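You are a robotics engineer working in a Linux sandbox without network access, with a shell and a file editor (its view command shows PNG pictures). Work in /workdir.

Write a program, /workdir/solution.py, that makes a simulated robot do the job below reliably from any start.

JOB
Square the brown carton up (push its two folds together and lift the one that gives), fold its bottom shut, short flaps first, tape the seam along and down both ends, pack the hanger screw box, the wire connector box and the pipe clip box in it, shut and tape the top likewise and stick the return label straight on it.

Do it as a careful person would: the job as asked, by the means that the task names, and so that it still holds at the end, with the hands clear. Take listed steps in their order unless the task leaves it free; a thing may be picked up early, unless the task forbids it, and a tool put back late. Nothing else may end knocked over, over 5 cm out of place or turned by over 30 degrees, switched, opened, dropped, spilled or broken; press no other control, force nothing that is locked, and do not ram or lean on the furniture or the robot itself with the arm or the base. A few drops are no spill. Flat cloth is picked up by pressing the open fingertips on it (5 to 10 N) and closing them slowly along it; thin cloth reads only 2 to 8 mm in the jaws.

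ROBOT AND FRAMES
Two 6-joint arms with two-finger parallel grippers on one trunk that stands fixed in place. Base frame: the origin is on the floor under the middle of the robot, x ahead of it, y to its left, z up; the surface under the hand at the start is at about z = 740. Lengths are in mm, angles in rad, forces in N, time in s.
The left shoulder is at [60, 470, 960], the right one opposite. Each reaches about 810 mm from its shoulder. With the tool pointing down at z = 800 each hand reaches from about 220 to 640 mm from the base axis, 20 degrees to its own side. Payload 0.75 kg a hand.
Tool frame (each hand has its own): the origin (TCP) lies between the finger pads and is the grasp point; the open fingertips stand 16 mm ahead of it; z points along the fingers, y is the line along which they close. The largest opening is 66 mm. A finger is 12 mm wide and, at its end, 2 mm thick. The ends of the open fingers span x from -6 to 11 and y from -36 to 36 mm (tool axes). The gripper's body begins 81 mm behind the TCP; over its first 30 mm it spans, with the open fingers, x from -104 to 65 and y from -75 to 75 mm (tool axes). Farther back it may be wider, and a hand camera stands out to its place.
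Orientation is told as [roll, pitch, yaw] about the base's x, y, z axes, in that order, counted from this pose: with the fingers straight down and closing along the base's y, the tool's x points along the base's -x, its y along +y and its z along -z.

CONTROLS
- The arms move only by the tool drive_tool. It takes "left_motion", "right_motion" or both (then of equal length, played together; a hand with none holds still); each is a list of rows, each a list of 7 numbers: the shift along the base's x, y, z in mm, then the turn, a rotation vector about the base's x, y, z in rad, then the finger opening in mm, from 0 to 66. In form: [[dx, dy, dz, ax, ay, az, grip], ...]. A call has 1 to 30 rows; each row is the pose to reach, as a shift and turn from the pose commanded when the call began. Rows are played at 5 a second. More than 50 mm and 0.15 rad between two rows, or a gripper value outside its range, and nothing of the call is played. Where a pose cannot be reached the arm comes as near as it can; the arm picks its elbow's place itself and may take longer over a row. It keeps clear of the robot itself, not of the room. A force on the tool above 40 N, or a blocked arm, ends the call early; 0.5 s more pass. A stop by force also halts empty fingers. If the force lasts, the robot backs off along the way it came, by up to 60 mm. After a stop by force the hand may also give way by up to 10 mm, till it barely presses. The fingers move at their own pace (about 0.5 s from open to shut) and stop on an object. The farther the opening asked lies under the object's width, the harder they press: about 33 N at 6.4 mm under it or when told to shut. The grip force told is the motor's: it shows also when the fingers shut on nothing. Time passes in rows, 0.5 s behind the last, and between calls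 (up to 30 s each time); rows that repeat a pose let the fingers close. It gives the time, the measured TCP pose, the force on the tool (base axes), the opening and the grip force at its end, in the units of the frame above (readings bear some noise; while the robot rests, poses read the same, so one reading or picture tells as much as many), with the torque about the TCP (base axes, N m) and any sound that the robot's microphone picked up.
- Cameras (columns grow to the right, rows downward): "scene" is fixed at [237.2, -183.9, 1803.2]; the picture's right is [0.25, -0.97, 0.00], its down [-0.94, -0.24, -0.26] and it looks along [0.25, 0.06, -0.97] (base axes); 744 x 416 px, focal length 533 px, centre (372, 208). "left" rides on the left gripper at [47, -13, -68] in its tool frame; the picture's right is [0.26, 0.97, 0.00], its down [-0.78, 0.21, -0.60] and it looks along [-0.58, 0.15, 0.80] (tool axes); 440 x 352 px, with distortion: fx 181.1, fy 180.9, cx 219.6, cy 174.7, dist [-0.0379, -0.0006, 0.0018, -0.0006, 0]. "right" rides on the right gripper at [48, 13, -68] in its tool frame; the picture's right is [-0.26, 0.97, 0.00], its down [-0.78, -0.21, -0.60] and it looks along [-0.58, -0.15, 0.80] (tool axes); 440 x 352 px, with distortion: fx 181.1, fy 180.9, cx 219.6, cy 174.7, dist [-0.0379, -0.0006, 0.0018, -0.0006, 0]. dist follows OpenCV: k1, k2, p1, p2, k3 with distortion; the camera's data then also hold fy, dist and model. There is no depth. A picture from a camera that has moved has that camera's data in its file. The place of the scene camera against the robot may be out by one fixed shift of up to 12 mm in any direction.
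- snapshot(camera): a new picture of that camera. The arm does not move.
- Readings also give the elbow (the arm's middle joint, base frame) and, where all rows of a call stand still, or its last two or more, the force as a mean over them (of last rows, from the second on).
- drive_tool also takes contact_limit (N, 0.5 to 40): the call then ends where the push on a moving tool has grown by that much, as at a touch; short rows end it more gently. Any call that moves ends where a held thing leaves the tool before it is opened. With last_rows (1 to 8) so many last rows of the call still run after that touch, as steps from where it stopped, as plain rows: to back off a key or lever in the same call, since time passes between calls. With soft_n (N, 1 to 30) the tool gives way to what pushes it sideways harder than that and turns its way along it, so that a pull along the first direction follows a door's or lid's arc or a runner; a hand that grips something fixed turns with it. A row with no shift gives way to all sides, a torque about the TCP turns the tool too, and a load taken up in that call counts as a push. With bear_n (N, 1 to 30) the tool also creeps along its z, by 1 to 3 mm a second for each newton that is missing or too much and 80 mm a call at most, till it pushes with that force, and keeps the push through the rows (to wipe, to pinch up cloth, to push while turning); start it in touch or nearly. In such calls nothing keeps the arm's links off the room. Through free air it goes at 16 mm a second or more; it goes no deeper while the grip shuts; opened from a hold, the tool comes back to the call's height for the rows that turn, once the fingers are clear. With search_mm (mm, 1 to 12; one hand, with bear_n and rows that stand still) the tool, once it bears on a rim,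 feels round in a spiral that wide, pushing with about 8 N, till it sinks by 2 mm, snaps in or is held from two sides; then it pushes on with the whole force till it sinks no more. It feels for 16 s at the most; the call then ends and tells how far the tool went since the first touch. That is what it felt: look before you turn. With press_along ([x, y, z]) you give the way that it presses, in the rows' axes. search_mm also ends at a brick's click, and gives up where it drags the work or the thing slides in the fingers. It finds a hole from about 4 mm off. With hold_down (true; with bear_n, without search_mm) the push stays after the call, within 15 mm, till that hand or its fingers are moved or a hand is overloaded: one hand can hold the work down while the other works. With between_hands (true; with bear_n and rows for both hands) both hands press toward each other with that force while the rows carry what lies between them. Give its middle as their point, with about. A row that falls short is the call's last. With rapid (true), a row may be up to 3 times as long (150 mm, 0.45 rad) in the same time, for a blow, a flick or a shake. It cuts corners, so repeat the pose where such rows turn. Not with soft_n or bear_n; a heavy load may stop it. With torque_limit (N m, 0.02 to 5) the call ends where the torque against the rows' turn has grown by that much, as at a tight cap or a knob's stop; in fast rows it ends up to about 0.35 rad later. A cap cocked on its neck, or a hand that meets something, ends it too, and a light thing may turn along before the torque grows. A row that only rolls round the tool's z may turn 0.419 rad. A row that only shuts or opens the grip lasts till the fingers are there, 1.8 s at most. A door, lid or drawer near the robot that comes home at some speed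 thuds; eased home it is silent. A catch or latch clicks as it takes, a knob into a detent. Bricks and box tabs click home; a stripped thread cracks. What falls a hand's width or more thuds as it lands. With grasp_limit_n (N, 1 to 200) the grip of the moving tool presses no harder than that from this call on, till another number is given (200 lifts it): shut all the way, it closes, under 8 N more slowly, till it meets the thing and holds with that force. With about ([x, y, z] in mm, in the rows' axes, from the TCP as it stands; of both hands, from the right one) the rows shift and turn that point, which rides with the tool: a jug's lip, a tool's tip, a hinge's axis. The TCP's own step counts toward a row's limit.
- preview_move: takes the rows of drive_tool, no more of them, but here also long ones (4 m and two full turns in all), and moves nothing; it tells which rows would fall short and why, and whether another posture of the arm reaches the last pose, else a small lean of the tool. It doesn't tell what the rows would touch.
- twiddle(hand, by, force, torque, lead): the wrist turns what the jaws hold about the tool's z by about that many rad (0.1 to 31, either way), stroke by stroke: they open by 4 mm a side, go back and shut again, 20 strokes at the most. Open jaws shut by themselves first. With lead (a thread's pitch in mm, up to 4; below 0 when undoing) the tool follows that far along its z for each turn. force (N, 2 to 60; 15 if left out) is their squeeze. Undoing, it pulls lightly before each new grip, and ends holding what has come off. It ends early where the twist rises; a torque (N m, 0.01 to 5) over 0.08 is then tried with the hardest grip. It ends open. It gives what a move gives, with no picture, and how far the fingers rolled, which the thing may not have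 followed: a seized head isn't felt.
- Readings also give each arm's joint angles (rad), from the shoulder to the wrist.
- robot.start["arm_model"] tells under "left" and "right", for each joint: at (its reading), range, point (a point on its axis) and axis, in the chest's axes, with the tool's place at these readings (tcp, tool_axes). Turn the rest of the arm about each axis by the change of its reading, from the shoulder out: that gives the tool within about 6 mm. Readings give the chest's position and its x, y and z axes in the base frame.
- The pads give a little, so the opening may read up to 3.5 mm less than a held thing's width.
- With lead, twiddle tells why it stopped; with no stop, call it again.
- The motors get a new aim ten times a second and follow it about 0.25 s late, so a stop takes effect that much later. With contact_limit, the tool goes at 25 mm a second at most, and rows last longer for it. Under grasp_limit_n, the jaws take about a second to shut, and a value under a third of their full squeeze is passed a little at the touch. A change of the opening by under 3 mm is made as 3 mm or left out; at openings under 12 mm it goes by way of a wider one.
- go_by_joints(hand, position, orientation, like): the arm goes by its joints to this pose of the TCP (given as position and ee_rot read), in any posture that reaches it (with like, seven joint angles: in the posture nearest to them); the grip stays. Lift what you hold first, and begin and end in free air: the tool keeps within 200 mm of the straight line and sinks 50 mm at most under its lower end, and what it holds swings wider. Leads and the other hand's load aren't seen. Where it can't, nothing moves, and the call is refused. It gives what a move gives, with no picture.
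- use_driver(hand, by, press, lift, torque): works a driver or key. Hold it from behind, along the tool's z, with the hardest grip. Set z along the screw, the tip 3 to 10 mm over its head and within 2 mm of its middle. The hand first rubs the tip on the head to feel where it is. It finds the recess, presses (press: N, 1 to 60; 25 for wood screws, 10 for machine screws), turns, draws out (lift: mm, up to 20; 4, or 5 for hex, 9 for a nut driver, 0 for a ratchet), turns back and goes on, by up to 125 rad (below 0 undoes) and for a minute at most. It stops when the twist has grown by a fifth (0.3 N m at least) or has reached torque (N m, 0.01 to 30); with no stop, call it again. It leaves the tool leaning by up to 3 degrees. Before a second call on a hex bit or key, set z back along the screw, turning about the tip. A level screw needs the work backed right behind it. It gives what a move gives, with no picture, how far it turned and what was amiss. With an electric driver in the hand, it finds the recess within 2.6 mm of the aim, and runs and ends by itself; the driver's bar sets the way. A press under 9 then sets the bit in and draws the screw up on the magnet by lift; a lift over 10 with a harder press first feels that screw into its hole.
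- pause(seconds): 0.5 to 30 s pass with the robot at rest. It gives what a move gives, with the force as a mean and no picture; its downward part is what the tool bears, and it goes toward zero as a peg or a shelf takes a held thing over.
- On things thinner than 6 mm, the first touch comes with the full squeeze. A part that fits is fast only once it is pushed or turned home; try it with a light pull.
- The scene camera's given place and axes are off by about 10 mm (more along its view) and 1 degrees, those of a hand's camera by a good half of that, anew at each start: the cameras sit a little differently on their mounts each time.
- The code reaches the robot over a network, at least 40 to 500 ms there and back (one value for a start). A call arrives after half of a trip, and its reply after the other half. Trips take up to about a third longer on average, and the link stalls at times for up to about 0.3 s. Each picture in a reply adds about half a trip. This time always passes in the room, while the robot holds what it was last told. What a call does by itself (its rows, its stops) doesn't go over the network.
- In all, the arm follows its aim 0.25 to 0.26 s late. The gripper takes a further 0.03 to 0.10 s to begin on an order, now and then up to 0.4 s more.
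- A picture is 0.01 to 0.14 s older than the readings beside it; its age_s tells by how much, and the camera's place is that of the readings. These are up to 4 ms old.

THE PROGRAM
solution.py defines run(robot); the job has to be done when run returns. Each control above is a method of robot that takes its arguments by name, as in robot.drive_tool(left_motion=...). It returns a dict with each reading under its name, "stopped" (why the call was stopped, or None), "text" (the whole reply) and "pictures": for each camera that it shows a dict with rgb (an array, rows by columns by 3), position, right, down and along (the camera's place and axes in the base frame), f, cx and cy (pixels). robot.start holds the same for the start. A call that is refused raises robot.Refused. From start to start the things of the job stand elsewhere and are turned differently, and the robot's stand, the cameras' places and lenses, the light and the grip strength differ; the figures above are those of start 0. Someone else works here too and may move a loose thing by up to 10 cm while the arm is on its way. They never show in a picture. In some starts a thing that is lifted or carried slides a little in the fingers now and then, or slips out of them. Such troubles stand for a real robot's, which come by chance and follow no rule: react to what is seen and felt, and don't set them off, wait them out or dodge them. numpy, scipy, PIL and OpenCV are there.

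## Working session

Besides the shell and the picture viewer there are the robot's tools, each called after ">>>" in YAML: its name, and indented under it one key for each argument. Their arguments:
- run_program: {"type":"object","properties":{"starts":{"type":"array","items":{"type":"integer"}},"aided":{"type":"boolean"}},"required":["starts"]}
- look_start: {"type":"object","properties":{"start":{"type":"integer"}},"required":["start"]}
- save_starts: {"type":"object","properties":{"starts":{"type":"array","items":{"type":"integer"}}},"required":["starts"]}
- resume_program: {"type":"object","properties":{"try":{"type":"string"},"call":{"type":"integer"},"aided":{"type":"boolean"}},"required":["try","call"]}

Start 0 reads:
clock: 0.0
left_position: [288.9, 0.8, 1062.6]
left_ee_rot: [0.005, 0.002, -0.005]
left_ft_force: [1.3, -0.7, -0.1]
left_ft_torque: [0.04, 0.0, 0.01]
left_opening: 66.0
left_gripper_force: 0.1
left_joint angles: [1.117, 0.78, 0.0, 0.339, 0.0, 2.028, 1.112]
left_elbow: [171.0, 241.9, 1130.9]
right_position: [446.2, -332.1, 1023.8]
right_ee_rot: [-0.001, 0.014, 0.003]
right_ft_force: [0.9, -0.2, 0.4]
right_ft_torque: [0.01, 0.02, -0.02]
right_opening: 66.0
right_gripper_force: 0.0
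right_joint angles: [0.342, 0.185, 0.0, 1.454, 0.002, 1.517, 0.339]
right_elbow: [167.0, -431.8, 1244.1]
chest position: [0.0, 0.1, 960.0]
chest axes: [[1.0, 0.0, 0.0], [0.0, 1.0, 0.0], [0.0, 0.0, 1.0]]
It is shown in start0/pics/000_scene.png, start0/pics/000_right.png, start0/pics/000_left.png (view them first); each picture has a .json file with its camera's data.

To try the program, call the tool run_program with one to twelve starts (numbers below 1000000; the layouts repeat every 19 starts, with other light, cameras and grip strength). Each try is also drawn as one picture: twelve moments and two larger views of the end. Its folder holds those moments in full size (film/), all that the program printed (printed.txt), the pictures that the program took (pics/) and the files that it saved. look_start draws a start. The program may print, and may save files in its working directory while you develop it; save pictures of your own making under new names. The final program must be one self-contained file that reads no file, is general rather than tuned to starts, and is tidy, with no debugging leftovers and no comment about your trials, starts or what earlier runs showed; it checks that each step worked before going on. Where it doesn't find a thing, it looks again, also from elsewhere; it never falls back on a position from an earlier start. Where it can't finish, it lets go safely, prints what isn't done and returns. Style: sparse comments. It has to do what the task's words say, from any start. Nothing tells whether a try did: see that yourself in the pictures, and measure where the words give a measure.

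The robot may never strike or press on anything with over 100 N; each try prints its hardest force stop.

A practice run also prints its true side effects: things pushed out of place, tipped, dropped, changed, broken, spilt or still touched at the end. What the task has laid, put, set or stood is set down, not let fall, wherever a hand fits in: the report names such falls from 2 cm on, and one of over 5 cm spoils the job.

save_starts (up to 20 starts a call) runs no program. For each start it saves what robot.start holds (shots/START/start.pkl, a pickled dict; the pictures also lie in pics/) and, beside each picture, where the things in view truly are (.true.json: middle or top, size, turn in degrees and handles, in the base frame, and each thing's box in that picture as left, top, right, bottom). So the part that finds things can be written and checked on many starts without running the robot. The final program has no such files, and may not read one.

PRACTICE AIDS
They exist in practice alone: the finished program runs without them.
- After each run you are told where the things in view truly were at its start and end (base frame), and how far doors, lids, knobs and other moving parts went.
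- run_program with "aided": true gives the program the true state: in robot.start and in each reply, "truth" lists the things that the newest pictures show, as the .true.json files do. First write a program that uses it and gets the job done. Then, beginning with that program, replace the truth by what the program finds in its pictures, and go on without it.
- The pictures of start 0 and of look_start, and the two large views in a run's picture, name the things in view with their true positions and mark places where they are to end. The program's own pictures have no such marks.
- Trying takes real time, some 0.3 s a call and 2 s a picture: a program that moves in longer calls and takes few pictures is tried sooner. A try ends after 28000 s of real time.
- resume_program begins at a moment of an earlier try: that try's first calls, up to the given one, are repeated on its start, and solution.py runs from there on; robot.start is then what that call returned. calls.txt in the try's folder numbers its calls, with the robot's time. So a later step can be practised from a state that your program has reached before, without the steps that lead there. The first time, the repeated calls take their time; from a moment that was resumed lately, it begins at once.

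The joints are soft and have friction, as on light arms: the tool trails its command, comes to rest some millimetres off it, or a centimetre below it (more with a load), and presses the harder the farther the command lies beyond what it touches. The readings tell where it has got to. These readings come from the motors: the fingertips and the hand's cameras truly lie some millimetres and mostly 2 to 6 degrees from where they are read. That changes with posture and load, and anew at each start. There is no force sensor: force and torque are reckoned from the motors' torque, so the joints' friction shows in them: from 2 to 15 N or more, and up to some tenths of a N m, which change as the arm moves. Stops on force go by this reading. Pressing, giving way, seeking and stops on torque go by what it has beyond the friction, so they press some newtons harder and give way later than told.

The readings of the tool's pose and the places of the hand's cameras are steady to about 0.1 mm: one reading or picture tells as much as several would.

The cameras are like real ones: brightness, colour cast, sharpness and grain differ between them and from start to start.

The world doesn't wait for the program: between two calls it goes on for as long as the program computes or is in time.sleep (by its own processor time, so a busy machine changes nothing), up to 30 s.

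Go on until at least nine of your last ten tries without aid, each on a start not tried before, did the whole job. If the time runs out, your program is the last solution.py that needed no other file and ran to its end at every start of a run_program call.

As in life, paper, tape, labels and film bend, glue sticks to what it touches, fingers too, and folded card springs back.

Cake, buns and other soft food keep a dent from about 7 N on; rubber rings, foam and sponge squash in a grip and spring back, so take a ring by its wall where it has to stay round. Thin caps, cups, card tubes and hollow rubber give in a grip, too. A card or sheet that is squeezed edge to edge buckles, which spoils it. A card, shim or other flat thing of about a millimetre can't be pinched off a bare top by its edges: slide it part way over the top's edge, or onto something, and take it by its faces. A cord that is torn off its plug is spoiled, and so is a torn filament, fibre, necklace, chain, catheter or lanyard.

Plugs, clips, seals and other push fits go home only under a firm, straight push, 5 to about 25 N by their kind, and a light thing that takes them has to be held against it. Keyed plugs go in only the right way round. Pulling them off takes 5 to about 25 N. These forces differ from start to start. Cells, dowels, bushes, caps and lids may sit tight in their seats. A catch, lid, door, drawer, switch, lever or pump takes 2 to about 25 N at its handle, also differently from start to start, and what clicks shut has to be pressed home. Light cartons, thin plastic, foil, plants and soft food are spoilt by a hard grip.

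```bash
cd /workdir; ls -laR . | head -50; nproc; free -g; python3 -V; pip list 2>/dev/null | head -60
```

```text
.:
total 16
drwxr-xr-x  4 agent agent 4096 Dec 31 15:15 .
drwxr-xr-x 22 root  root  4096 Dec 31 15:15 ..
drwxr-xr-x  2 agent agent 4096 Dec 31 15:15 pics
drwxr-xr-x  3 agent agent 4096 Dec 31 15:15 start0

./pics:
total 8
drwxr-xr-x 2 agent agent 4096 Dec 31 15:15 .
drwxr-xr-x 4 agent agent 4096 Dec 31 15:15 ..

./start0:
total 12
drwxr-xr-x 3 agent agent 4096 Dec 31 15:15 .
drwxr-xr-x 4 agent agent 4096 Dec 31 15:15 ..
drwxr-xr-x 2 agent agent 4096 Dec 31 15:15 pics

./start0/pics:
total 956
drwxr-xr-x 2 agent agent   4096 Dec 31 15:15 .
drwxr-xr-x 3 agent agent   4096 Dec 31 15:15 ..
-rw-r--r-- 1 agent agent    274 Jan  1  1970 000_left.json
-rw-r--r-- 1 agent agent 237260 Jan  1  1970 000_left.png
-rw-r--r-- 1 agent agent    278 Jan  1  1970 000_right.json
-rw-r--r-- 1 agent agent 247297 Jan  1  1970 000_right.png
-rw-r--r-- 1 agent agent    196 Jan  1  1970 000_scene.json
-rw-r--r-- 1 agent agent 468786 Jan  1  1970 000_scene.png
2
               total        used        free      shared  buff/cache   available
Mem:               3           0           3           0           0           3
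Swap:              0           0           0
Python 3.13.15
```

View /workdir/start0/pics/000_scene.png

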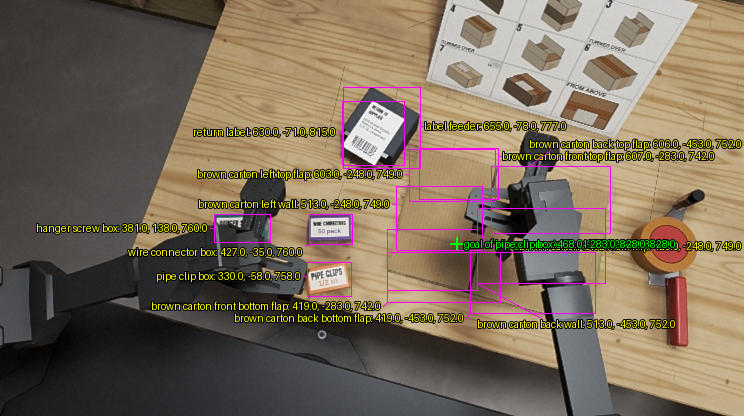

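View /workdir/start0/pics/000_right.png

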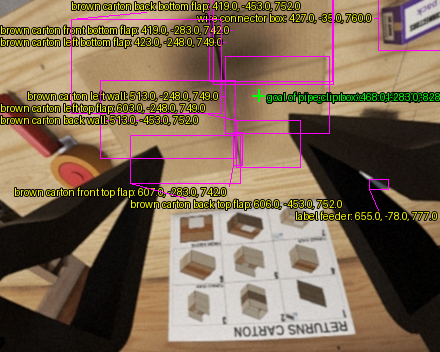

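View /workdir/start0/pics/000_left.png

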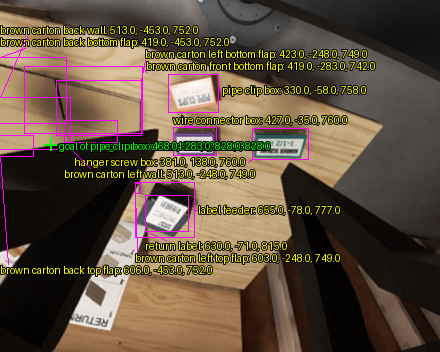

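>>> save_starts:
  starts: [0,1,2,3,4,5,6,7,8,9,10,11,12,13,14,15,16,17,18]

```text
shots/0: start.pkl, pics/000_scene.true.json, pics/000_right.true.json, pics/000_left.true.json
shots/1: start.pkl, pics/000_scene.true.json, pics/000_right.true.json, pics/000_left.true.json
shots/2: start.pkl, pics/000_scene.true.json, pics/000_right.true.json, pics/000_left.true.json
shots/3: start.pkl, pics/000_scene.true.json, pics/000_right.true.json, pics/000_left.true.json
shots/4: start.pkl, pics/000_scene.true.json, pics/000_right.true.json, pics/000_left.true.json
shots/5: start.pkl, pics/000_scene.true.json, pics/000_right.true.json, pics/000_left.true.json
shots/6: start.pkl, pics/000_scene.true.json, pics/000_right.true.json, pics/000_left.true.json
shots/7: start.pkl, pics/000_scene.true.json, pics/000_right.true.json, pics/000_left.true.json
shots/8: start.pkl, pics/000_scene.true.json, pics/000_right.true.json, pics/000_left.true.json
shots/9: start.pkl, pics/000_scene.true.json, pics/000_right.true.json, pics/000_left.true.json
shots/10: start.pkl, pics/000_scene.true.json, pics/000_right.true.json, pics/000_left.true.json
shots/11: start.pkl, pics/000_scene.true.json, pics/000_right.true.json, pics/000_left.true.json
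shots/12: start.pkl, pics/000_scene.true.json, pics/000_right.true.json, pics/000_left.true.json
shots/13: start.pkl, pics/000_scene.true.json, pics/000_right.true.json, pics/000_left.true.json
shots/14: start.pkl, pics/000_scene.true.json, pics/000_right.true.json, pics/000_left.true.json
shots/15: start.pkl, pics/000_scene.true.json, pics/000_right.true.json, pics/000_left.true.json
shots/16: start.pkl, pics/000_scene.true.json, pics/000_right.true.json, pics/000_left.true.json
shots/17: start.pkl, pics/000_scene.true.json, pics/000_right.true.json, pics/000_left.true.json
shots/18: start.pkl, pics/000_scene.true.json, pics/000_right.true.json, pics/000_left.true.json
```

```bash
cd /workdir; ls -la shots/0 shots/0/pics; cat shots/0/pics/000_scene.true.json; python3 -c "
import pickle
d=pickle.load(open('shots/0/start.pkl','rb'))
for k,v in d.items():
    if k=='pictures':
        for c,p in v.items(): print(c,{a:(b if a!='rgb' else b.shape) for a,b in p.items()})
    else: print(k,':',v)
"
```

```text
shots/0:
total 1832
drwxr-xr-x  3 agent agent    4096 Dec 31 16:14 .
drwxr-xr-x 21 agent agent    4096 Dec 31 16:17 ..
drwxr-xr-x  2 agent agent    4096 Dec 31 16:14 pics
-rw-r--r--  1 agent agent 1862636 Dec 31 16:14 start.pkl

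shots/0/pics:
total 932
drwxr-xr-x 2 agent agent   4096 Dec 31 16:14 .
drwxr-xr-x 3 agent agent   4096 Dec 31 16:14 ..
-rw-r--r-- 1 agent agent    274 Jan  1  1970 000_left.json
-rw-r--r-- 1 agent agent 222305 Jan  1  1970 000_left.png
-rw-r--r-- 1 agent agent   2931 Jan  1  1970 000_left.true.json
-rw-r--r-- 1 agent agent    278 Jan  1  1970 000_right.json
-rw-r--r-- 1 agent agent 235593 Jan  1  1970 000_right.png
-rw-r--r-- 1 agent agent   2877 Jan  1  1970 000_right.true.json
-rw-r--r-- 1 agent agent    196 Jan  1  1970 000_scene.json
-rw-r--r-- 1 agent agent 457862 Jan  1  1970 000_scene.png
-rw-r--r-- 1 agent agent   2970 Jan  1  1970 000_scene.true.json
{"time_s": 0.0, "things": [{"name": "hanger screw box", "centre": [381.0, 138.0, 760.0], "size": [105.0, 55.0, 40.0], "yaw": -74.0, "tilt": 0, "foot_top_z": [740.0, 780.0], "box": [214, 214, 270, 242]}, {"name": "brown carton inside", "top": [468.0, -283.0, 828.0], "size": [228.0, 158.0], "yaw": -90.0}, {"name": "wire connector box", "centre": [427.0, -35.0, 760.0], "size": [85.0, 52.0, 40.0], "yaw": -73.0, "tilt": 0, "foot_top_z": [740.0, 780.0], "box": [309, 214, 352, 244]}, {"name": "pipe clip box", "centre": [330.0, -58.0, 758.0], "size": [80.0, 50.0, 36.0], "yaw": -64.0, "tilt": 0, "foot_top_z": [740.0, 776.0], "box": [307, 262, 351, 296]}, {"name": "return label", "centre": [630.0, -71.0, 815.0], "size": [76.0, 114.0, 0.0], "yaw": -107.0, "tilt": 0, "foot_top_z": [814.0, 816.0], "box": [342, 101, 404, 165]}, {"name": "brown carton front bottom flap", "centre": [419.0, -283.0, 742.0], "handles": [[384.0, -244.0, 742.0]], "moves": "turns", "axis": [0.0, 1.0, 0.0], "pivot": [462.0, -283.0, 742.0], "now": 0.0, "shut_open": [90.0, 0.0], "box": [387, 252, 500, 302]}, {"name": "brown carton left bottom flap", "centre":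 [423.0, -248.0, 749.0], "handles": [[388.0, -275.0, 750.0]], "moves": "turns", "axis": [0.0, -1.0, 0.03], "pivot": [466.0, -248.0, 749.0], "now": 0.0, "shut_open": [90.0, 0.0], "box": [387, 229, 477, 290]}, {"name": "brown carton left wall", "centre": [513.0, -248.0, 749.0], "moves": "turns", "axis": [-1.0, 0.0, 0.0], "pivot": [513.0, -333.0, 750.0], "now": 2.0, "shut_open": [90.0, 0.0], "box": [396, 186, 482, 250]}, {"name": "brown carton back bottom flap", "centre": [419.0, -453.0, 752.0], "handles": [[384.0, -492.0, 752.0]], "moves": "turns", "axis": [0.0, -1.0, 0.0], "pivot": [462.0, -453.0, 752.0], "now": 0.0, "shut_open": [90.0, 0.0], "box": [470, 252, 595, 313]}, {"name": "brown carton back wall", "centre": [513.0, -453.0, 752.0], "moves": "turns", "axis": [-1.0, 0.0, 0.0], "pivot": [512.0, -573.0, 750.0], "now": 178.0, "shut_open": [90.0, 0.0], "box": [477, 208, 605, 283]}, {"name": "brown carton left top flap", "centre": [603.0, -248.0, 749.0], "handles": [[638.0, -248.0, 749.0]], "moves": "turns", "axis": [0.0, 1.0, -0.03], "pivot": [560.0, -248.0, 749.0], "now": 0.0, "shut_open": [90.0, 0.0], "box": [409, 149, 495, 201]}, {"name": "brown carton front top flap", "centre": [607.0, -283.0, 742.0], "handles": [[642.0, -283.0, 742.0]], "moves": "turns", "axis": [0.0, -1.0, 0.0], "pivot": [564.0, -283.0, 742.0], "now": 0.0, "shut_open": [90.0, 0.0], "box": [419, 148, 498, 199]}, {"name": "brown carton back top flap", "centre": [606.0, -453.0, 752.0], "handles": [[641.0, -453.0, 752.0]], "moves": "turns", "axis": [0.0, 1.0, 0.0], "pivot": [563.0, -453.0, 752.0], "now": 0.0, "shut_open": [90.0, 0.0], "box": [491, 166, 610, 233]}, {"name": "label feeder", "centre": [655.0, -78.0, 777.0], "size": [120.0, 118.0, 75.0], "yaw": -107.0, "tilt": 0, "foot_top_z": [740.0, 815.0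], "box": [343, 87, 420, 168]}]}stopped : None
text : clock: 0.0
left_position: [288.9, 0.8, 1062.6]
left_ee_rot: [0.005, 0.002, -0.005]
left_ft_force: [1.3, -0.7, -0.1]
left_ft_torque: [0.04, 0.0, 0.01]
left_opening: 66.0
left_gripper_force: 0.1
left_joint angles: [1.117, 0.78, 0.0, 0.339, 0.0, 2.028, 1.112]
left_elbow: [171.0, 241.9, 1130.9]
right_position: [446.2, -332.1, 1023.8]
right_ee_rot: [-0.001, 0.014, 0.003]
right_ft_force: [0.9, -0.2, 0.4]
right_ft_torque: [0.01, 0.02, -0.02]
right_opening: 66.0
right_gripper_force: 0.0
right_joint angles: [0.342, 0.185, 0.0, 1.454, 0.002, 1.517, 0.339]
right_elbow: [167.0, -431.8, 1244.1]
chest position: [0.0, 0.1, 960.0]
chest axes: [[1.0, 0.0, 0.0], [0.0, 1.0, 0.0], [0.0, 0.0, 1.0]]
clock : 0.0
left_position : [288.9, 0.8, 1062.6]
left_ee_rot : [0.005, 0.002, -0.005]
left_ft_force : [1.3, -0.7, -0.1]
left_ft_torque : [0.04, 0.0, 0.01]
left_opening : 66.0
left_gripper_force : 0.1
left_joint angles : [1.117, 0.78, 0.0, 0.339, 0.0, 2.028, 1.112]
left_elbow : [171.0, 241.9, 1130.9]
right_position : [446.2, -332.1, 1023.8]
right_ee_rot : [-0.001, 0.014, 0.003]
right_ft_force : [0.9, -0.2, 0.4]
right_ft_torque : [0.01, 0.02, -0.02]
right_opening : 66.0
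right_gripper_force : 0.0
right_joint angles : [0.342, 0.185, 0.0, 1.454, 0.002, 1.517, 0.339]
right_elbow : [167.0, -431.8, 1244.1]
chest position : [0.0, 0.1, 960.0]
chest axes : [[1.0, 0.0, 0.0], [0.0, 1.0, 0.0], [0.0, 0.0, 1.0]]
scene {'position': array([ 237.2, -183.9, 1803.2]), 'right': array([ 0.2469, -0.969 ,  0.    ]), 'down': array([-0.9358, -0.2384, -0.2596]), 'along': array([ 0.2516,  0.0641, -0.9657]), 'f': 533.4, 'cx': 372.0, 'cy': 208.0, 'age_s': 0.073, 'rgb': (416, 744, 3)}
right {'position': array([ 399.6, -320. , 1093.8]), 'right': array([ 0.2543,  0.9671, -0.0066]), 'down': array([ 0.7839, -0.2021,  0.587 ]), 'along': array([ 0.5664, -0.1545, -0.8095]), 'f': 181.1, 'cx': 219.6, 'cy': 174.7, 'fy': 180.9, 'dist': array([-0.0379, -0.0006,  0.0018, -0.0006,  0.    ]), 'model': 'radial', 'age_s': 0.079, 'rgb': (352, 440, 3)}
left {'position': array([ 241.3,  -12.7, 1130.8]), 'right': array([-0.2502,  0.9682,  0.0046]), 'down': array([0.7781, 0.1983, 0.596 ]), 'along': array([ 0.5761,  0.1527, -0.803 ]), 'f': 181.1, 'cx': 219.6, 'cy': 174.7, 'fy': 180.9, 'dist': array([-0.0379, -0.0006,  0.0018, -0.0006,  0.    ]), 'model': 'radial', 'age_s': 0.091, 'rgb': (352, 440, 3)}
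arm_model : {'left': {'at': [1.11719, 0.78016, 0.0, 0.33894, 0.00035, 2.02842, 1.11143], 'range': [[-3.05433, 3.05433], [-1.81514, 1.22173], [0.0, 0.0], [0.03491, 3.10669], [-3.05433, 3.05433], [-1.8326, 2.19911], [-3.05433, 3.05433]], 'point': [[60.0, 470.0, -48.0], [60.0, 470.0, 0.0], [60.0, 470.0, 0.0], [171.0, 242.3, 171.4], [249.9, 80.5, 258.7], [289.3, -0.3, 302.3], [289.0, 0.2, 197.6]], 'axis': [[0.0, 0.0, -1.0], [0.8989, 0.4382, 0.0], [0.0, 0.0, 0.0], [0.8989, 0.4382, 0.0], [-0.3943, 0.8087, -0.4365], [0.8989, 0.4381, -0.0003], [0.0029, -0.0052, 1.0]], 'slides': [False, False, False, False, False, False, False], 'tcp': [288.8, 0.7, 102.6], 'tool_axes': [[-1.0, 0.0052, 0.0021], [0.0052, 1.0, 0.0052], [-0.0021, 0.0052, -1.0]]}, 'right': {'at': [0.34156, 0.18448, 0.0, 1.45438, 0.00227, 1.51687, 0.3379], 'range': [[-3.05433, 3.05433], [-1.81514, 1.22173], [0.0, 0.0], [0.03491, 3.10669], [-3.05433, 3.05433], [-1.8326, 2.19911], [-3.05433, 3.05433]], 'point': [[60.0, -470.0, -48.1], [60.0, -470.0, 0.0], [60.0, -470.0, 0.0], [167.0, -432.0, 284.0], [355.0, -365.1, 270.4], [449.0, -331.7, 263.6], [447.6, -332.0, 158.9]], 'axis': [[0.0, 0.0, 1.0], [-0.3349, 0.9423, 0.0], [0.0, 0.0, 0.0], [-0.3349, 0.9423, 0.0], [0.9401, 0.3341, -0.068], [-0.3347, 0.9423, 0.0023], [-0.0141, -0.0025, -0.9999]], 'slides': [False, False, False, False, False, False, False], 'tcp': [446.3, -332.2, 63.9], 'tool_axes': [[-0.9999, -0.0027, 0.0133], [-0.0027, 1.0, -0.0025], [-0.0133, -0.0025, -0.9999]]}}
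```

```bash
cd /workdir; mkdir -p v; cat > mont.py <<'E'
import sys, cv2, numpy as np
def mont(files, cols, out, scale=1.0, labels=None):
    ims=[cv2.imread(f) if isinstance(f,str) else f for f in files]
    ims=[cv2.resize(i,None,fx=scale,fy=scale,interpolation=cv2.INTER_CUBIC if scale>1 else cv2.INTER_AREA) for i in ims]
    h=max(i.shape[0] for i in ims); w=max(i.shape[1] for i in ims)
    rows=(len(ims)+cols-1)//cols
    M=np.zeros((rows*h,cols*w,3),np.uint8)
    for k,i in enumerate(ims):
        r,c=divmod(k,cols); M[r*h:r*h+i.shape[0],c*w:c*w+i.shape[1]]=i
        lab=labels[k] if labels else (files[k][-28:] if isinstance(files[k],str) else str(k))
        cv2.putText(M,lab,(c*w+3,r*h+14),cv2.FONT_HERSHEY_SIMPLEX,0.45,(0,255,255),1)
    cv2.imwrite(out,M)
if __name__=='__main__':
    mont(sys.argv[4:],int(sys.argv[2]),sys.argv[1],float(sys.argv[3]))
E
python3 mont.py v/a.png 3 0.8 shots/{0,1,2,3,4,5,6,7,8}/pics/000_scene.png
python3 mont.py v/b.png 3 0.8 shots/{9,10,11,12,13,14,15,16,17,18}/pics/000_scene.png
python3 mont.py v/c.png 1 2.4 shots/0/pics/000_scene.png
```

```text
(no output)
```

View /workdir/v/a.png

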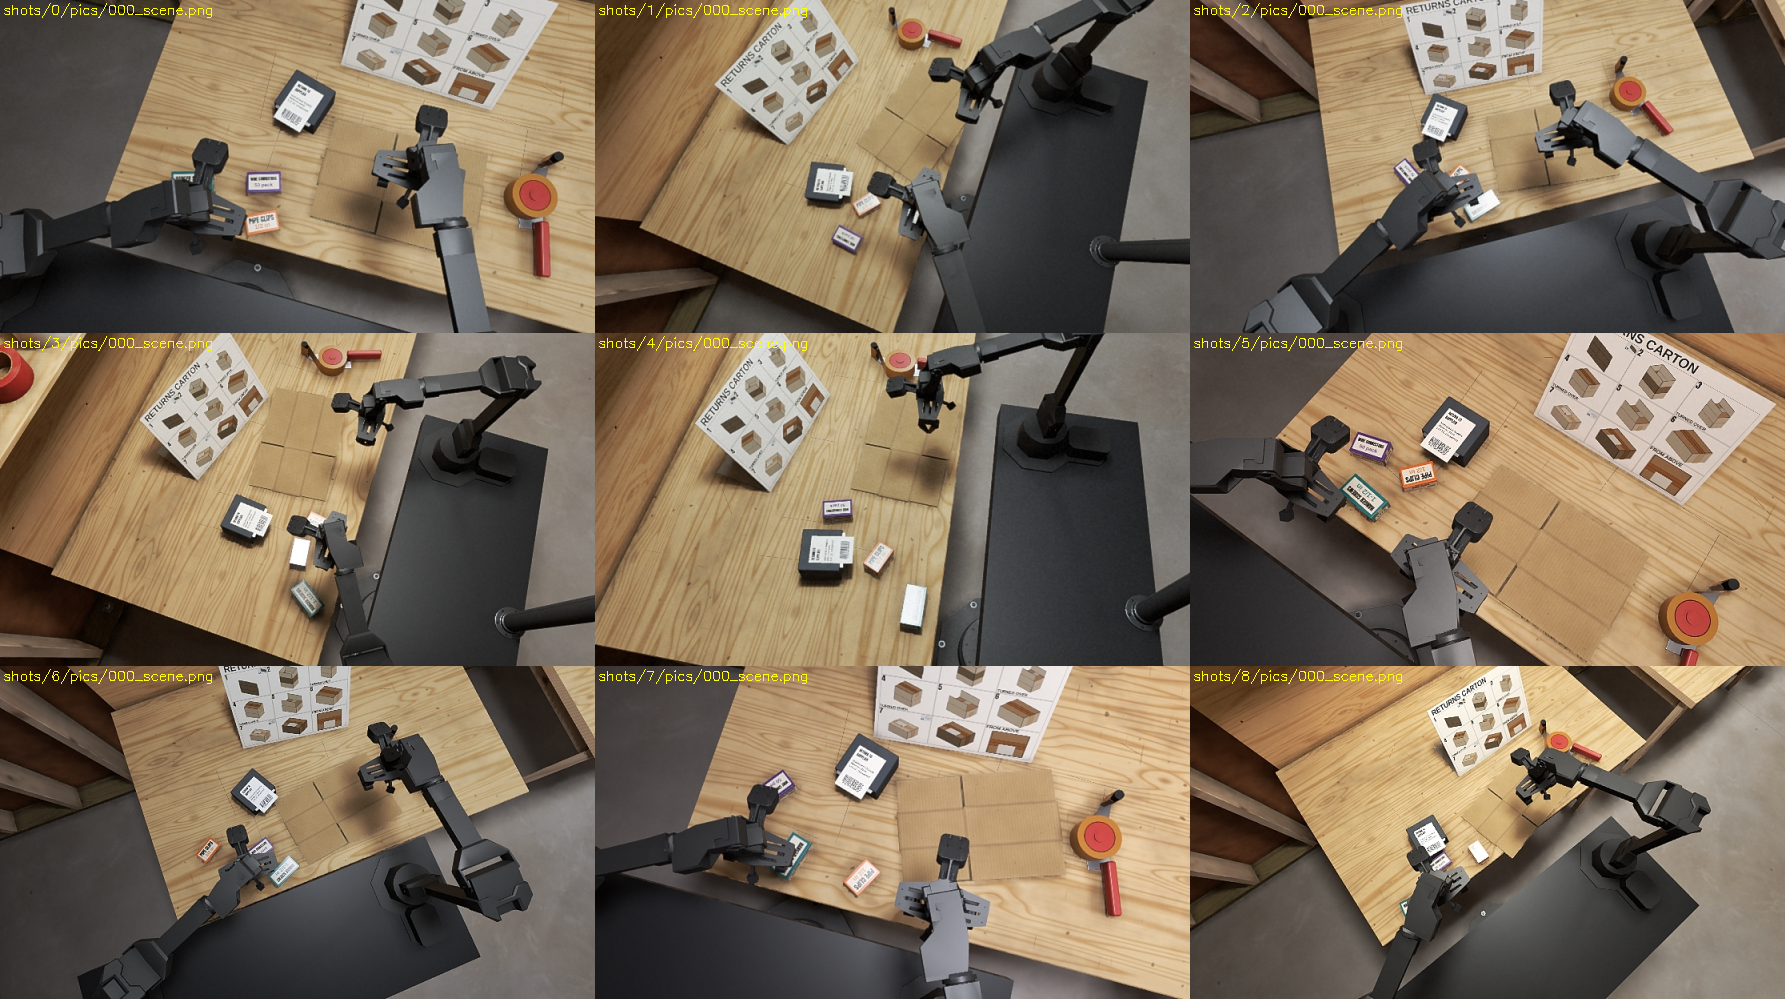

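View /workdir/v/b.png

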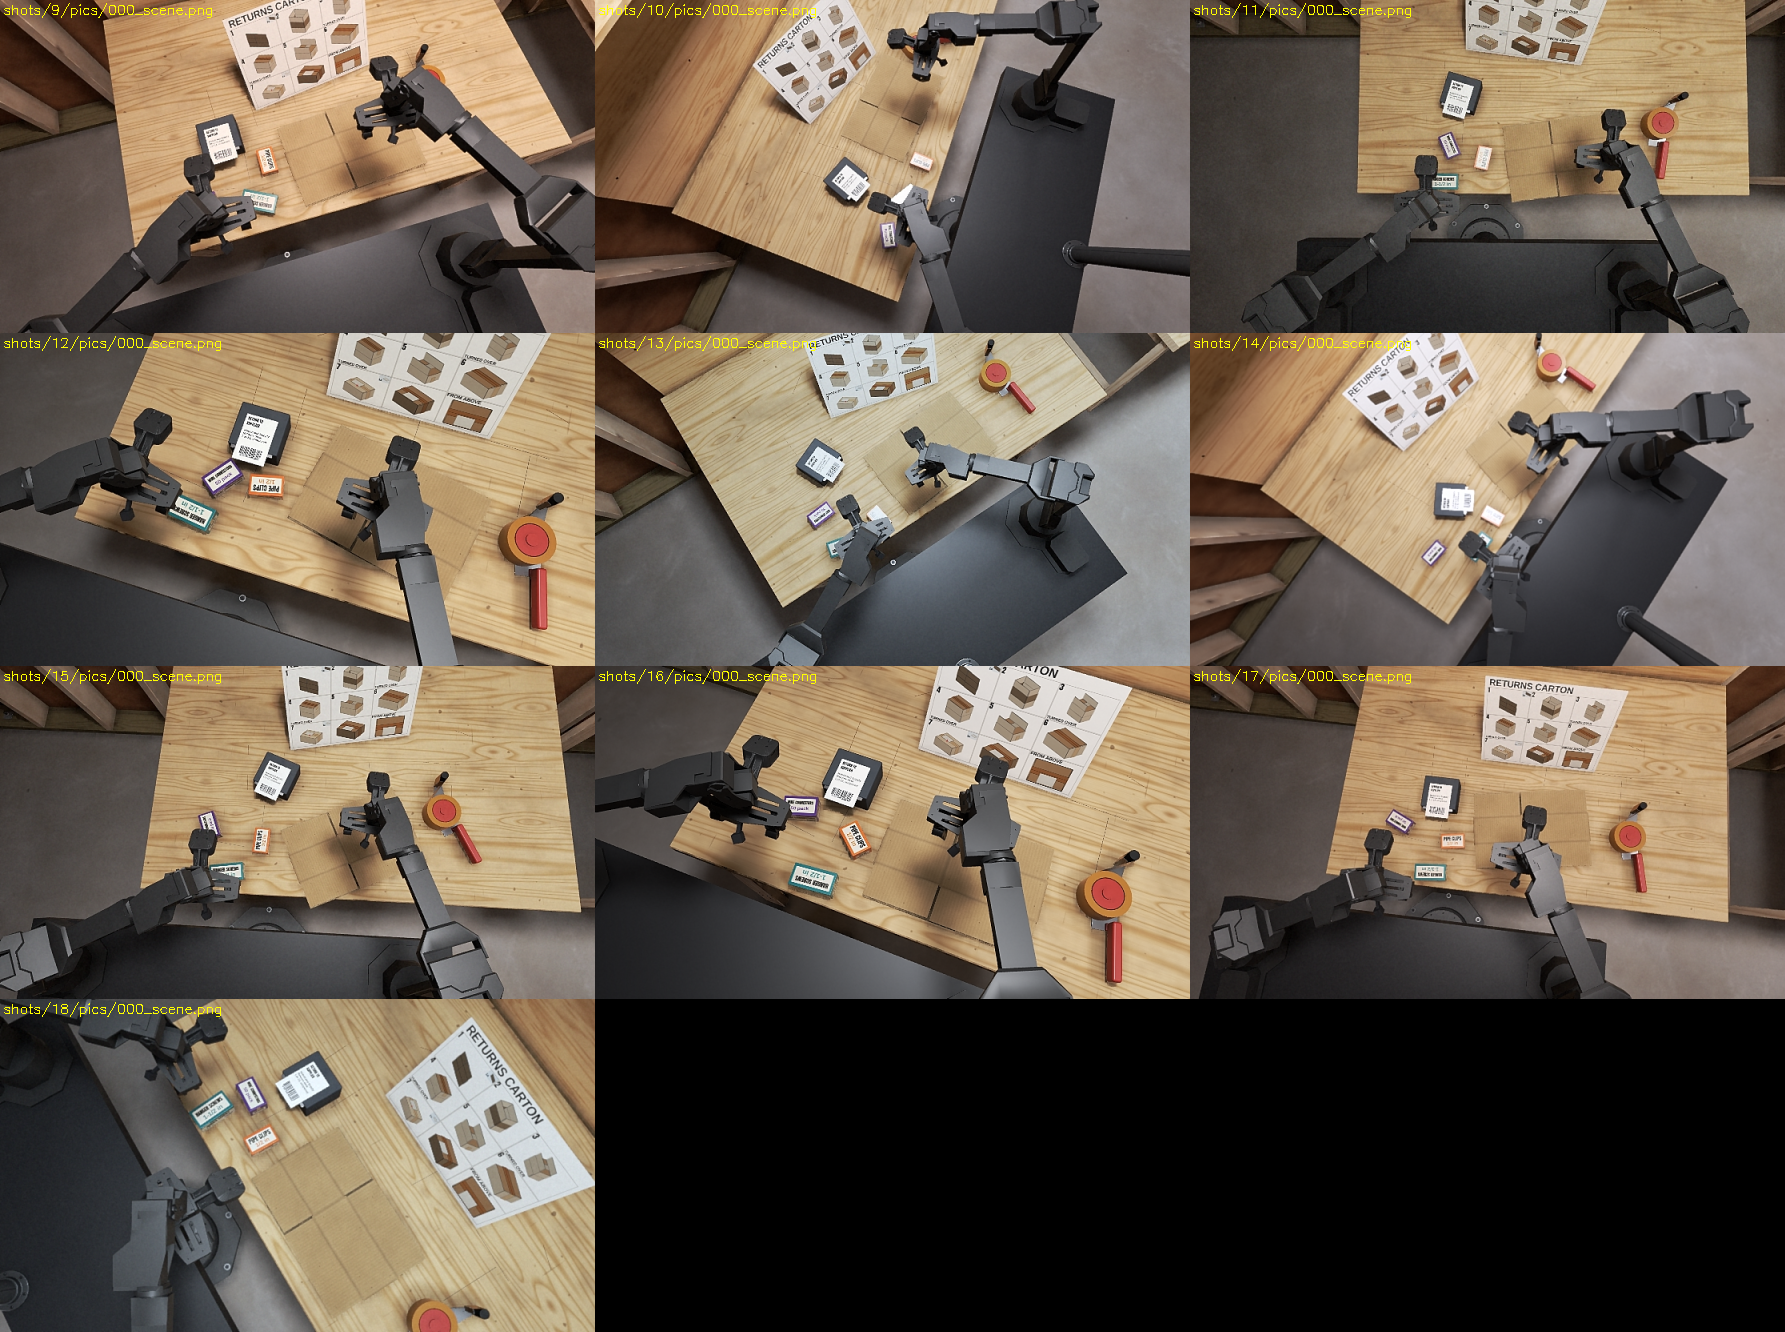

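View /workdir/v/c.png

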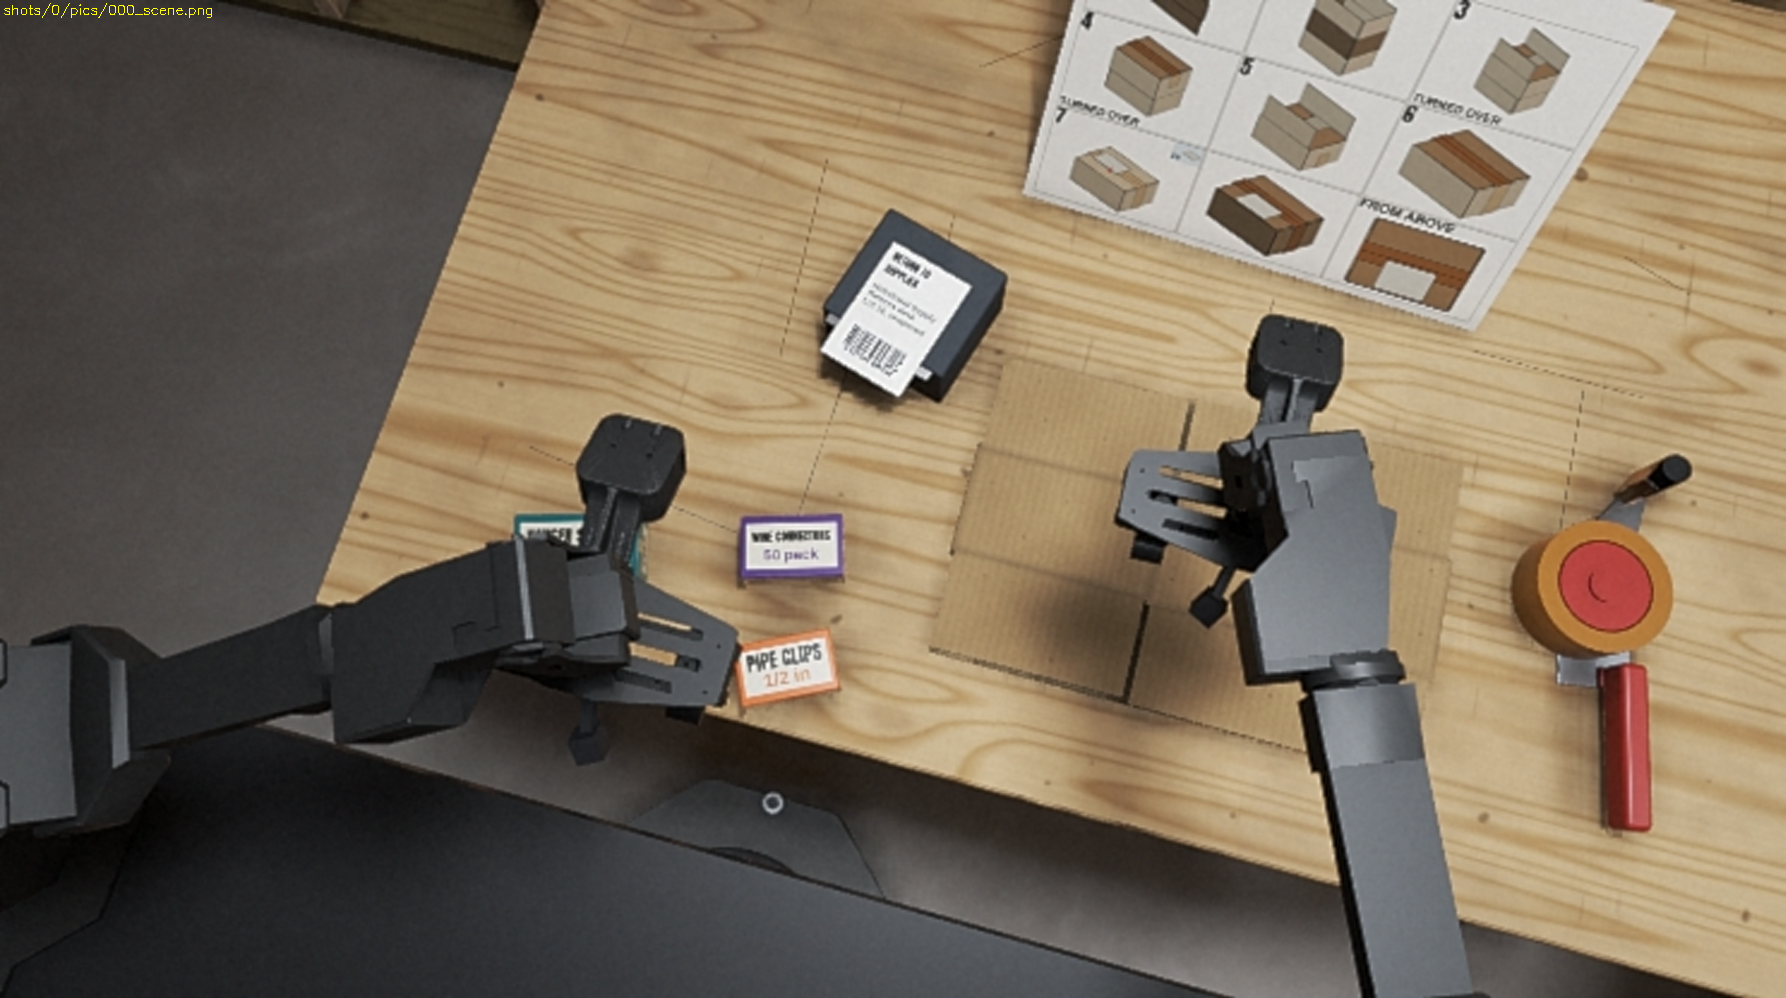

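```bash
cd /workdir; cat > tr.py <<'E'
import json,pickle,numpy as np
names=set()
for s in range(19):
    T={}
    for c in ('scene','left','right'):
        for t in json.load(open(f'shots/{s}/pics/000_{c}.true.json'))['things']: T[t['name']]=t
    names|=set(T)
    d=pickle.load(open(f'shots/{s}/start.pkl','rb'))
    def f(n):
        t=T.get(n)
        if not t: return '-'
        c=t.get('centre',t.get('top'))
        return '%d,%d,%d/%s'%(*c,int(t.get('yaw',0)))
    print(s,'in',f('brown carton inside'),T['brown carton inside']['size'],'H',f('hanger screw box'),'W',f('wire connector box'),'P',f('pipe clip box'),'L',f('return label'),'F',f('label feeder'),'cam',d['pictures']['scene']['position'].round(),d['pictures']['scene']['f'])
print(names)
for s in (1,2,3):
  for c in ('scene',):
    for t in json.load(open(f'shots/{s}/pics/000_{c}.true.json'))['things']:
        if 'carton' not in t['name'] or 'wall' in t['name']: t.pop('box');print(s,t)
E
python3 tr.py
```

```text
0 in 468,-283,828/-90 [228.0, 158.0] H 381,138,760/-74 W 427,-35,760/-73 P 330,-58,758/-64 L 630,-71,815/-107 F 655,-78,777/-107 cam [ 237. -184. 1803.] 533.4
1 in 413,-145,828/-105 [228.0, 158.0] H 340,88,760/122 W 513,234,760/-6 P 499,110,758/-128 L 615,89,815/-76 F 640,95,777/-76 cam [ 358.  206. 1729.] 375.0
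2 in 402,-208,828/-95 [228.0, 158.0] H 294,-19,760/108 W 452,189,760/29 P 400,37,758/-53 L 582,50,815/-126 F 603,35,777/-126 cam [ 178.    0. 1761.] 399.0
3 in 516,-328,828/-84 [228.0, 158.0] H 370,111,760/-33 W 438,-18,760/97 P 412,-131,758/-9 L 615,-61,815/-94 F 641,-63,777/-94 cam [ 349.  286. 2129.] 534.7
4 in 408,-372,828/-93 [228.0, 158.0] H 348,64,760/90 W 610,-177,760/15 P 464,-52,758/-113 L 587,-34,815/-81 F - cam [ 333.  373. 1912.] 558.7
5 in 475,-165,828/-90 [228.0, 158.0] H 398,162,760/84 W 503,227,760/-74 P 512,92,758/139 L 620,80,815/-90 F 646,80,777/-90 cam [ 261. -235. 1775.] 563.2
6 in 336,-309,828/-82 [228.0, 158.0] H 245,-114,760/113 W 346,-65,760/-73 P 414,110,758/-59 L 526,-130,815/-62 F 548,-118,777/-62 cam [ 230. -154. 1768.] 347.7
7 in 448,-401,828/-72 [228.0, 158.0] H 321,-33,760/163 W 477,54,760/143 P 315,-216,758/151 L 558,-148,815/-107 F 583,-156,777/-107 cam [ 237. -310. 1825.] 542.8
8 in 405,-318,828/-79 [228.0, 158.0] H 378,168,760/-101 W 445,16,760/-90 P 391,-130,758/-4 L 531,-9,815/-96 F 557,-11,777/-96 cam [ 173.   11. 1821.] 343.0
9 in 416,-232,828/-86 [228.0, 158.0] H 366,9,760/63 W 389,156,760/180 P 484,-45,758/-179 L 559,75,815/-88 F 585,76,777/-88 cam [ 184.  -48. 1728.] 407.5
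10 in 511,-248,828/-95 [228.0, 158.0] H 381,8,760/58 W 390,151,760/118 P 364,-146,758/-3 L 576,27,815/-110 F 600,18,777/-110 cam [ 376.  145. 1804.] 355.8
11 in 407,-211,828/-83 [228.0, 158.0] H 375,135,760/-91 W 500,114,760/-157 P 458,-4,758/168 L 652,81,815/-107 F 677,73,777/-107 cam [ 403.  -29. 1826.] 371.5
12 in 493,-273,828/-103 [228.0, 158.0] H 371,75,760/82 W 473,34,760/-37 P 483,-72,758/103 L 570,-20,815/-90 F 596,-20,777/-90 cam [ 249. -230. 1776.] 556.2
13 in 406,-242,828/-85 [228.0, 158.0] H 342,116,760/77 W 474,124,760/95 P 354,-37,758/9 L 605,19,815/-66 F 628,29,777/-66 cam [ 180.   26. 2141.] 504.9
14 in 406,-251,828/-104 [228.0, 158.0] H 351,96,760/-93 W 475,209,760/83 P 372,-27,758/-175 L 509,-2,815/-59 F 531,11,777/-59 cam [ 367.   -5. 1805.] 340.5
15 in 377,-272,828/-66 [228.0, 158.0] H 344,67,760/-82 W 493,138,760/22 P 452,-35,758/-3 L 641,-62,815/-112 F 665,-71,777/-112 cam [ 266. -169. 1795.] 410.3
16 in 375,-265,828/-90 [228.0, 158.0] H 275,-30,760/95 W 435,76,760/-72 P 405,-83,758/-132 L 520,-20,815/-90 F 546,-20,777/-90 cam [ 100. -307. 1760.] 541.5
17 in 467,-273,828/-81 [228.0, 158.0] H 329,-19,760/96 W 490,113,760/65 P 444,-80,758/-81 L 570,-20,815/-90 F 596,-20,777/-90 cam [ 316. -232. 1806.] 375.7
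18 in 475,-165,828/-90 [228.0, 158.0] H 390,158,760/5 W 500,140,760/-94 P 460,22,758/-2 L 620,80,815/-90 F 646,80,777/-90 cam [ 393. -232. 1788.] 508.3
{'brown carton left wall', 'brown carton left bottom flap', 'return label', 'brown carton back wall', 'brown carton back bottom flap', 'brown carton', 'wire connector box', 'hanger screw box', 'red tape gun', 'leaflet', 'brown carton back top flap', 'brown carton front bottom flap', 'pipe clip box', 'label feeder', 'brown carton inside', 'brown carton front top flap', 'brown carton left top flap'}
1 {'name': 'hanger screw box', 'centre': [340.0, 88.0, 760.0], 'size': [105.0, 55.0, 40.0], 'yaw': 122.0, 'tilt': 0, 'foot_top_z': [740.0, 780.0]}
1 {'name': 'wire connector box', 'centre': [513.0, 234.0, 760.0], 'size': [85.0, 52.0, 40.0], 'yaw': -6.0, 'tilt': 0, 'foot_top_z': [740.0, 780.0]}
1 {'name': 'pipe clip box', 'centre': [499.0, 110.0, 758.0], 'size': [80.0, 50.0, 36.0], 'yaw': -128.0, 'tilt': 0, 'foot_top_z': [740.0, 776.0]}
1 {'name': 'return label', 'centre': [615.0, 89.0, 815.0], 'size': [76.0, 114.0, 0.0], 'yaw': -76.0, 'tilt': 0, 'foot_top_z': [814.0, 816.0]}
1 {'name': 'brown carton left wall', 'centre': [465.0, -122.0, 749.0], 'moves': 'turns', 'axis': [-0.97, 0.25, 0.0], 'pivot': [444.0, -204.0, 750.0], 'now': 2.0, 'shut_open': [90.0, 0.0]}
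1 {'name': 'brown carton back wall', 'centre': [413.0, -320.0, 752.0], 'moves': 'turns', 'axis': [-0.97, 0.25, 0.0], 'pivot': [383.0, -436.0, 750.0], 'now': 178.0, 'shut_open': [90.0, 0.0]}
1 {'name': 'label feeder', 'centre': [640.0, 95.0, 777.0], 'size': [120.0, 118.0, 75.0], 'yaw': -76.0, 'tilt': 0, 'foot_top_z': [740.0, 815.0]}
2 {'name': 'hanger screw box', 'centre': [294.0, -19.0, 760.0], 'size': [105.0, 55.0, 40.0], 'yaw': 108.0, 'tilt': 0, 'foot_top_z': [740.0, 780.0]}
2 {'name': 'wire connector box', 'centre': [452.0, 189.0, 760.0], 'size': [85.0, 52.0, 40.0], 'yaw': 29.0, 'tilt': 0, 'foot_top_z': [740.0, 780.0]}
2 {'name': 'pipe clip box', 'centre': [400.0, 37.0, 758.0], 'size': [80.0, 50.0, 36.0], 'yaw': -53.0, 'tilt': 0, 'foot_top_z': [740.0, 776.0]}
2 {'name': 'return label', 'centre': [582.0, 50.0, 815.0], 'size': [76.0, 114.0, 0.0], 'yaw': -126.0, 'tilt': 0, 'foot_top_z': [814.0, 816.0]}
2 {'name': 'brown carton left wall', 'centre': [450.0, -177.0, 749.0], 'moves': 'turns', 'axis': [-1.0, 0.08, 0.0], 'pivot': [442.0, -262.0, 750.0], 'now': 2.0, 'shut_open': [90.0, 0.0]}
2 {'name': 'brown carton back wall', 'centre': [432.0, -381.0, 752.0], 'moves': 'turns', 'axis': [-1.0, 0.08, 0.0], 'pivot': [422.0, -501.0, 750.0], 'now': 178.0, 'shut_open': [90.0, 0.0]}
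2 {'name': 'label feeder', 'centre': [603.0, 35.0, 777.0], 'size': [120.0, 118.0, 75.0], 'yaw': -126.0, 'tilt': 0, 'foot_top_z': [740.0, 815.0]}
3 {'name': 'hanger screw box', 'centre': [370.0, 111.0, 760.0], 'size': [105.0, 55.0, 40.0], 'yaw': -33.0, 'tilt': 0, 'foot_top_z': [740.0, 780.0]}
3 {'name': 'wire connector box', 'centre': [438.0, -18.0, 760.0], 'size': [85.0, 52.0, 40.0], 'yaw': 97.0, 'tilt': 0, 'foot_top_z': [740.0, 780.0]}
3 {'name': 'pipe clip box', 'centre': [412.0, -131.0, 758.0], 'size': [80.0, 50.0, 36.0], 'yaw': -9.0, 'tilt': 0, 'foot_top_z': [740.0, 776.0]}
3 {'name': 'return label', 'centre': [615.0, -61.0, 815.0], 'size': [76.0, 114.0, 0.0], 'yaw': -94.0, 'tilt': 0, 'foot_top_z': [814.0, 816.0]}
3 {'name': 'brown carton left wall', 'centre': [557.0, -288.0, 749.0], 'moves': 'turns', 'axis': [-0.99, -0.1, 0.0], 'pivot': [565.0, -373.0, 750.0], 'now': 2.0, 'shut_open': [90.0, 0.0]}
3 {'name': 'label feeder', 'centre': [641.0, -63.0, 777.0], 'size': [120.0, 118.0, 75.0], 'yaw': -94.0, 'tilt': 0, 'foot_top_z': [740.0, 815.0]}
3 {'name': 'brown carton back wall', 'centre': [578.0, -492.0, 752.0], 'moves': 'turns', 'axis': [-0.99, -0.1, 0.0], 'pivot': [590.0, -612.0, 750.0], 'now': 178.0, 'shut_open': [90.0, 0.0]}
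```

```bash
cd /workdir; python3 - <<'E'
import json
for s in range(19):
    T={}
    for c in ('scene','left','right'):
        for t in json.load(open(f'shots/{s}/pics/000_{c}.true.json'))['things']: T[t['name']]=t
    for n in ('brown carton','red tape gun','leaflet'):
        if n in T: t=T[n]; t.pop('box',0); print(s,t)
E
python3 - <<'E'
import cv2
i=cv2.imread('/workdir/shots/5/pics/000_scene.png')[0:230,430:744]
j=cv2.imread('/workdir/shots/16/pics/000_scene.png')[0:180,390:690]
import numpy as np
a=cv2.resize(i,None,fx=4,fy=4,interpolation=cv2.INTER_CUBIC)
cv2.imwrite('/workdir/v/a.png',a)
E
```

```text
4 {'name': 'brown carton', 'centre': [452.0, -375.0, 742.0], 'size': [240.0, 101.0, 4.0], 'yaw': -93.0, 'tilt': 0, 'foot_top_z': [740.0, 744.0]}
6 {'name': 'brown carton', 'centre': [380.0, -304.0, 742.0], 'size': [240.0, 101.0, 4.0], 'yaw': -82.0, 'tilt': 0, 'foot_top_z': [740.0, 743.0]}
6 {'name': 'red tape gun', 'centre': [439.0, -675.0, 769.0], 'size': [307.0, 125.0, 58.0], 'yaw': 13.0, 'tilt': 0, 'foot_top_z': [740.0, 798.0], 'handles': [[352.0, -713.0, 769.0]]}
7 {'name': 'brown carton', 'centre': [490.0, -387.0, 742.0], 'size': [240.0, 101.0, 4.0], 'yaw': -72.0, 'tilt': 0, 'foot_top_z': [740.0, 743.0]}
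8 {'name': 'brown carton', 'centre': [449.0, -309.0, 742.0], 'size': [240.0, 101.0, 4.0], 'yaw': -79.0, 'tilt': 0, 'foot_top_z': [740.0, 744.0]}
8 {'name': 'red tape gun', 'centre': [527.0, -723.0, 769.0], 'size': [307.0, 125.0, 58.0], 'yaw': 23.0, 'tilt': 0, 'foot_top_z': [740.0, 798.0], 'handles': [[448.0, -775.0, 769.0]]}
10 {'name': 'red tape gun', 'centre': [512.0, -641.0, 769.0], 'size': [307.0, 125.0, 58.0], 'yaw': 27.0, 'tilt': 0, 'foot_top_z': [740.0, 798.0], 'handles': [[437.0, -698.0, 769.0]]}
10 {'name': 'leaflet', 'centre': [859.0, -377.0, 873.0], 'size': [420.0, 193.0, 265.0], 'yaw': -109.0, 'tilt': 0, 'foot_top_z': [740.0, 1005.0]}
11 {'name': 'brown carton', 'centre': [451.0, -205.0, 742.0], 'size': [240.0, 101.0, 4.0], 'yaw': -83.0, 'tilt': 0, 'foot_top_z': [740.0, 744.0]}
11 {'name': 'red tape gun', 'centre': [541.0, -622.0, 769.0], 'size': [307.0, 125.0, 58.0], 'yaw': -9.0, 'tilt': 0, 'foot_top_z': [740.0, 798.0], 'handles': [[446.0, -625.0, 769.0]]}
12 {'name': 'red tape gun', 'centre': [494.0, -696.0, 769.0], 'size': [307.0, 125.0, 58.0], 'yaw': 10.0, 'tilt': 0, 'foot_top_z': [740.0, 798.0], 'handles': [[405.0, -729.0, 769.0]]}
13 {'name': 'brown carton', 'centre': [450.0, -238.0, 742.0], 'size': [240.0, 101.0, 4.0], 'yaw': -85.0, 'tilt': 0, 'foot_top_z': [740.0, 744.0]}
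15 {'name': 'brown carton', 'centre': [418.0, -254.0, 742.0], 'size': [240.0, 101.0, 4.0], 'yaw': -66.0, 'tilt': 0, 'foot_top_z': [740.0, 743.0]}
15 {'name': 'red tape gun', 'centre': [545.0, -638.0, 769.0], 'size': [307.0, 125.0, 58.0], 'yaw': 27.0, 'tilt': 0, 'foot_top_z': [740.0, 798.0], 'handles': [[469.0, -695.0, 769.0]]}
16 {'name': 'brown carton', 'centre': [420.0, -265.0, 742.0], 'size': [240.0, 101.0, 4.0], 'yaw': -90.0, 'tilt': 0, 'foot_top_z': [740.0, 743.0]}
16 {'name': 'leaflet', 'centre': [809.0, -350.0, 873.0], 'size': [420.0, 193.0, 265.0], 'yaw': -90.0, 'tilt': 0, 'foot_top_z': [740.0, 1005.0]}
18 {'name': 'brown carton', 'centre': [520.0, -165.0, 742.0], 'size': [240.0, 101.0, 4.0], 'yaw': -90.0, 'tilt': 0, 'foot_top_z': [740.0, 743.0]}
```

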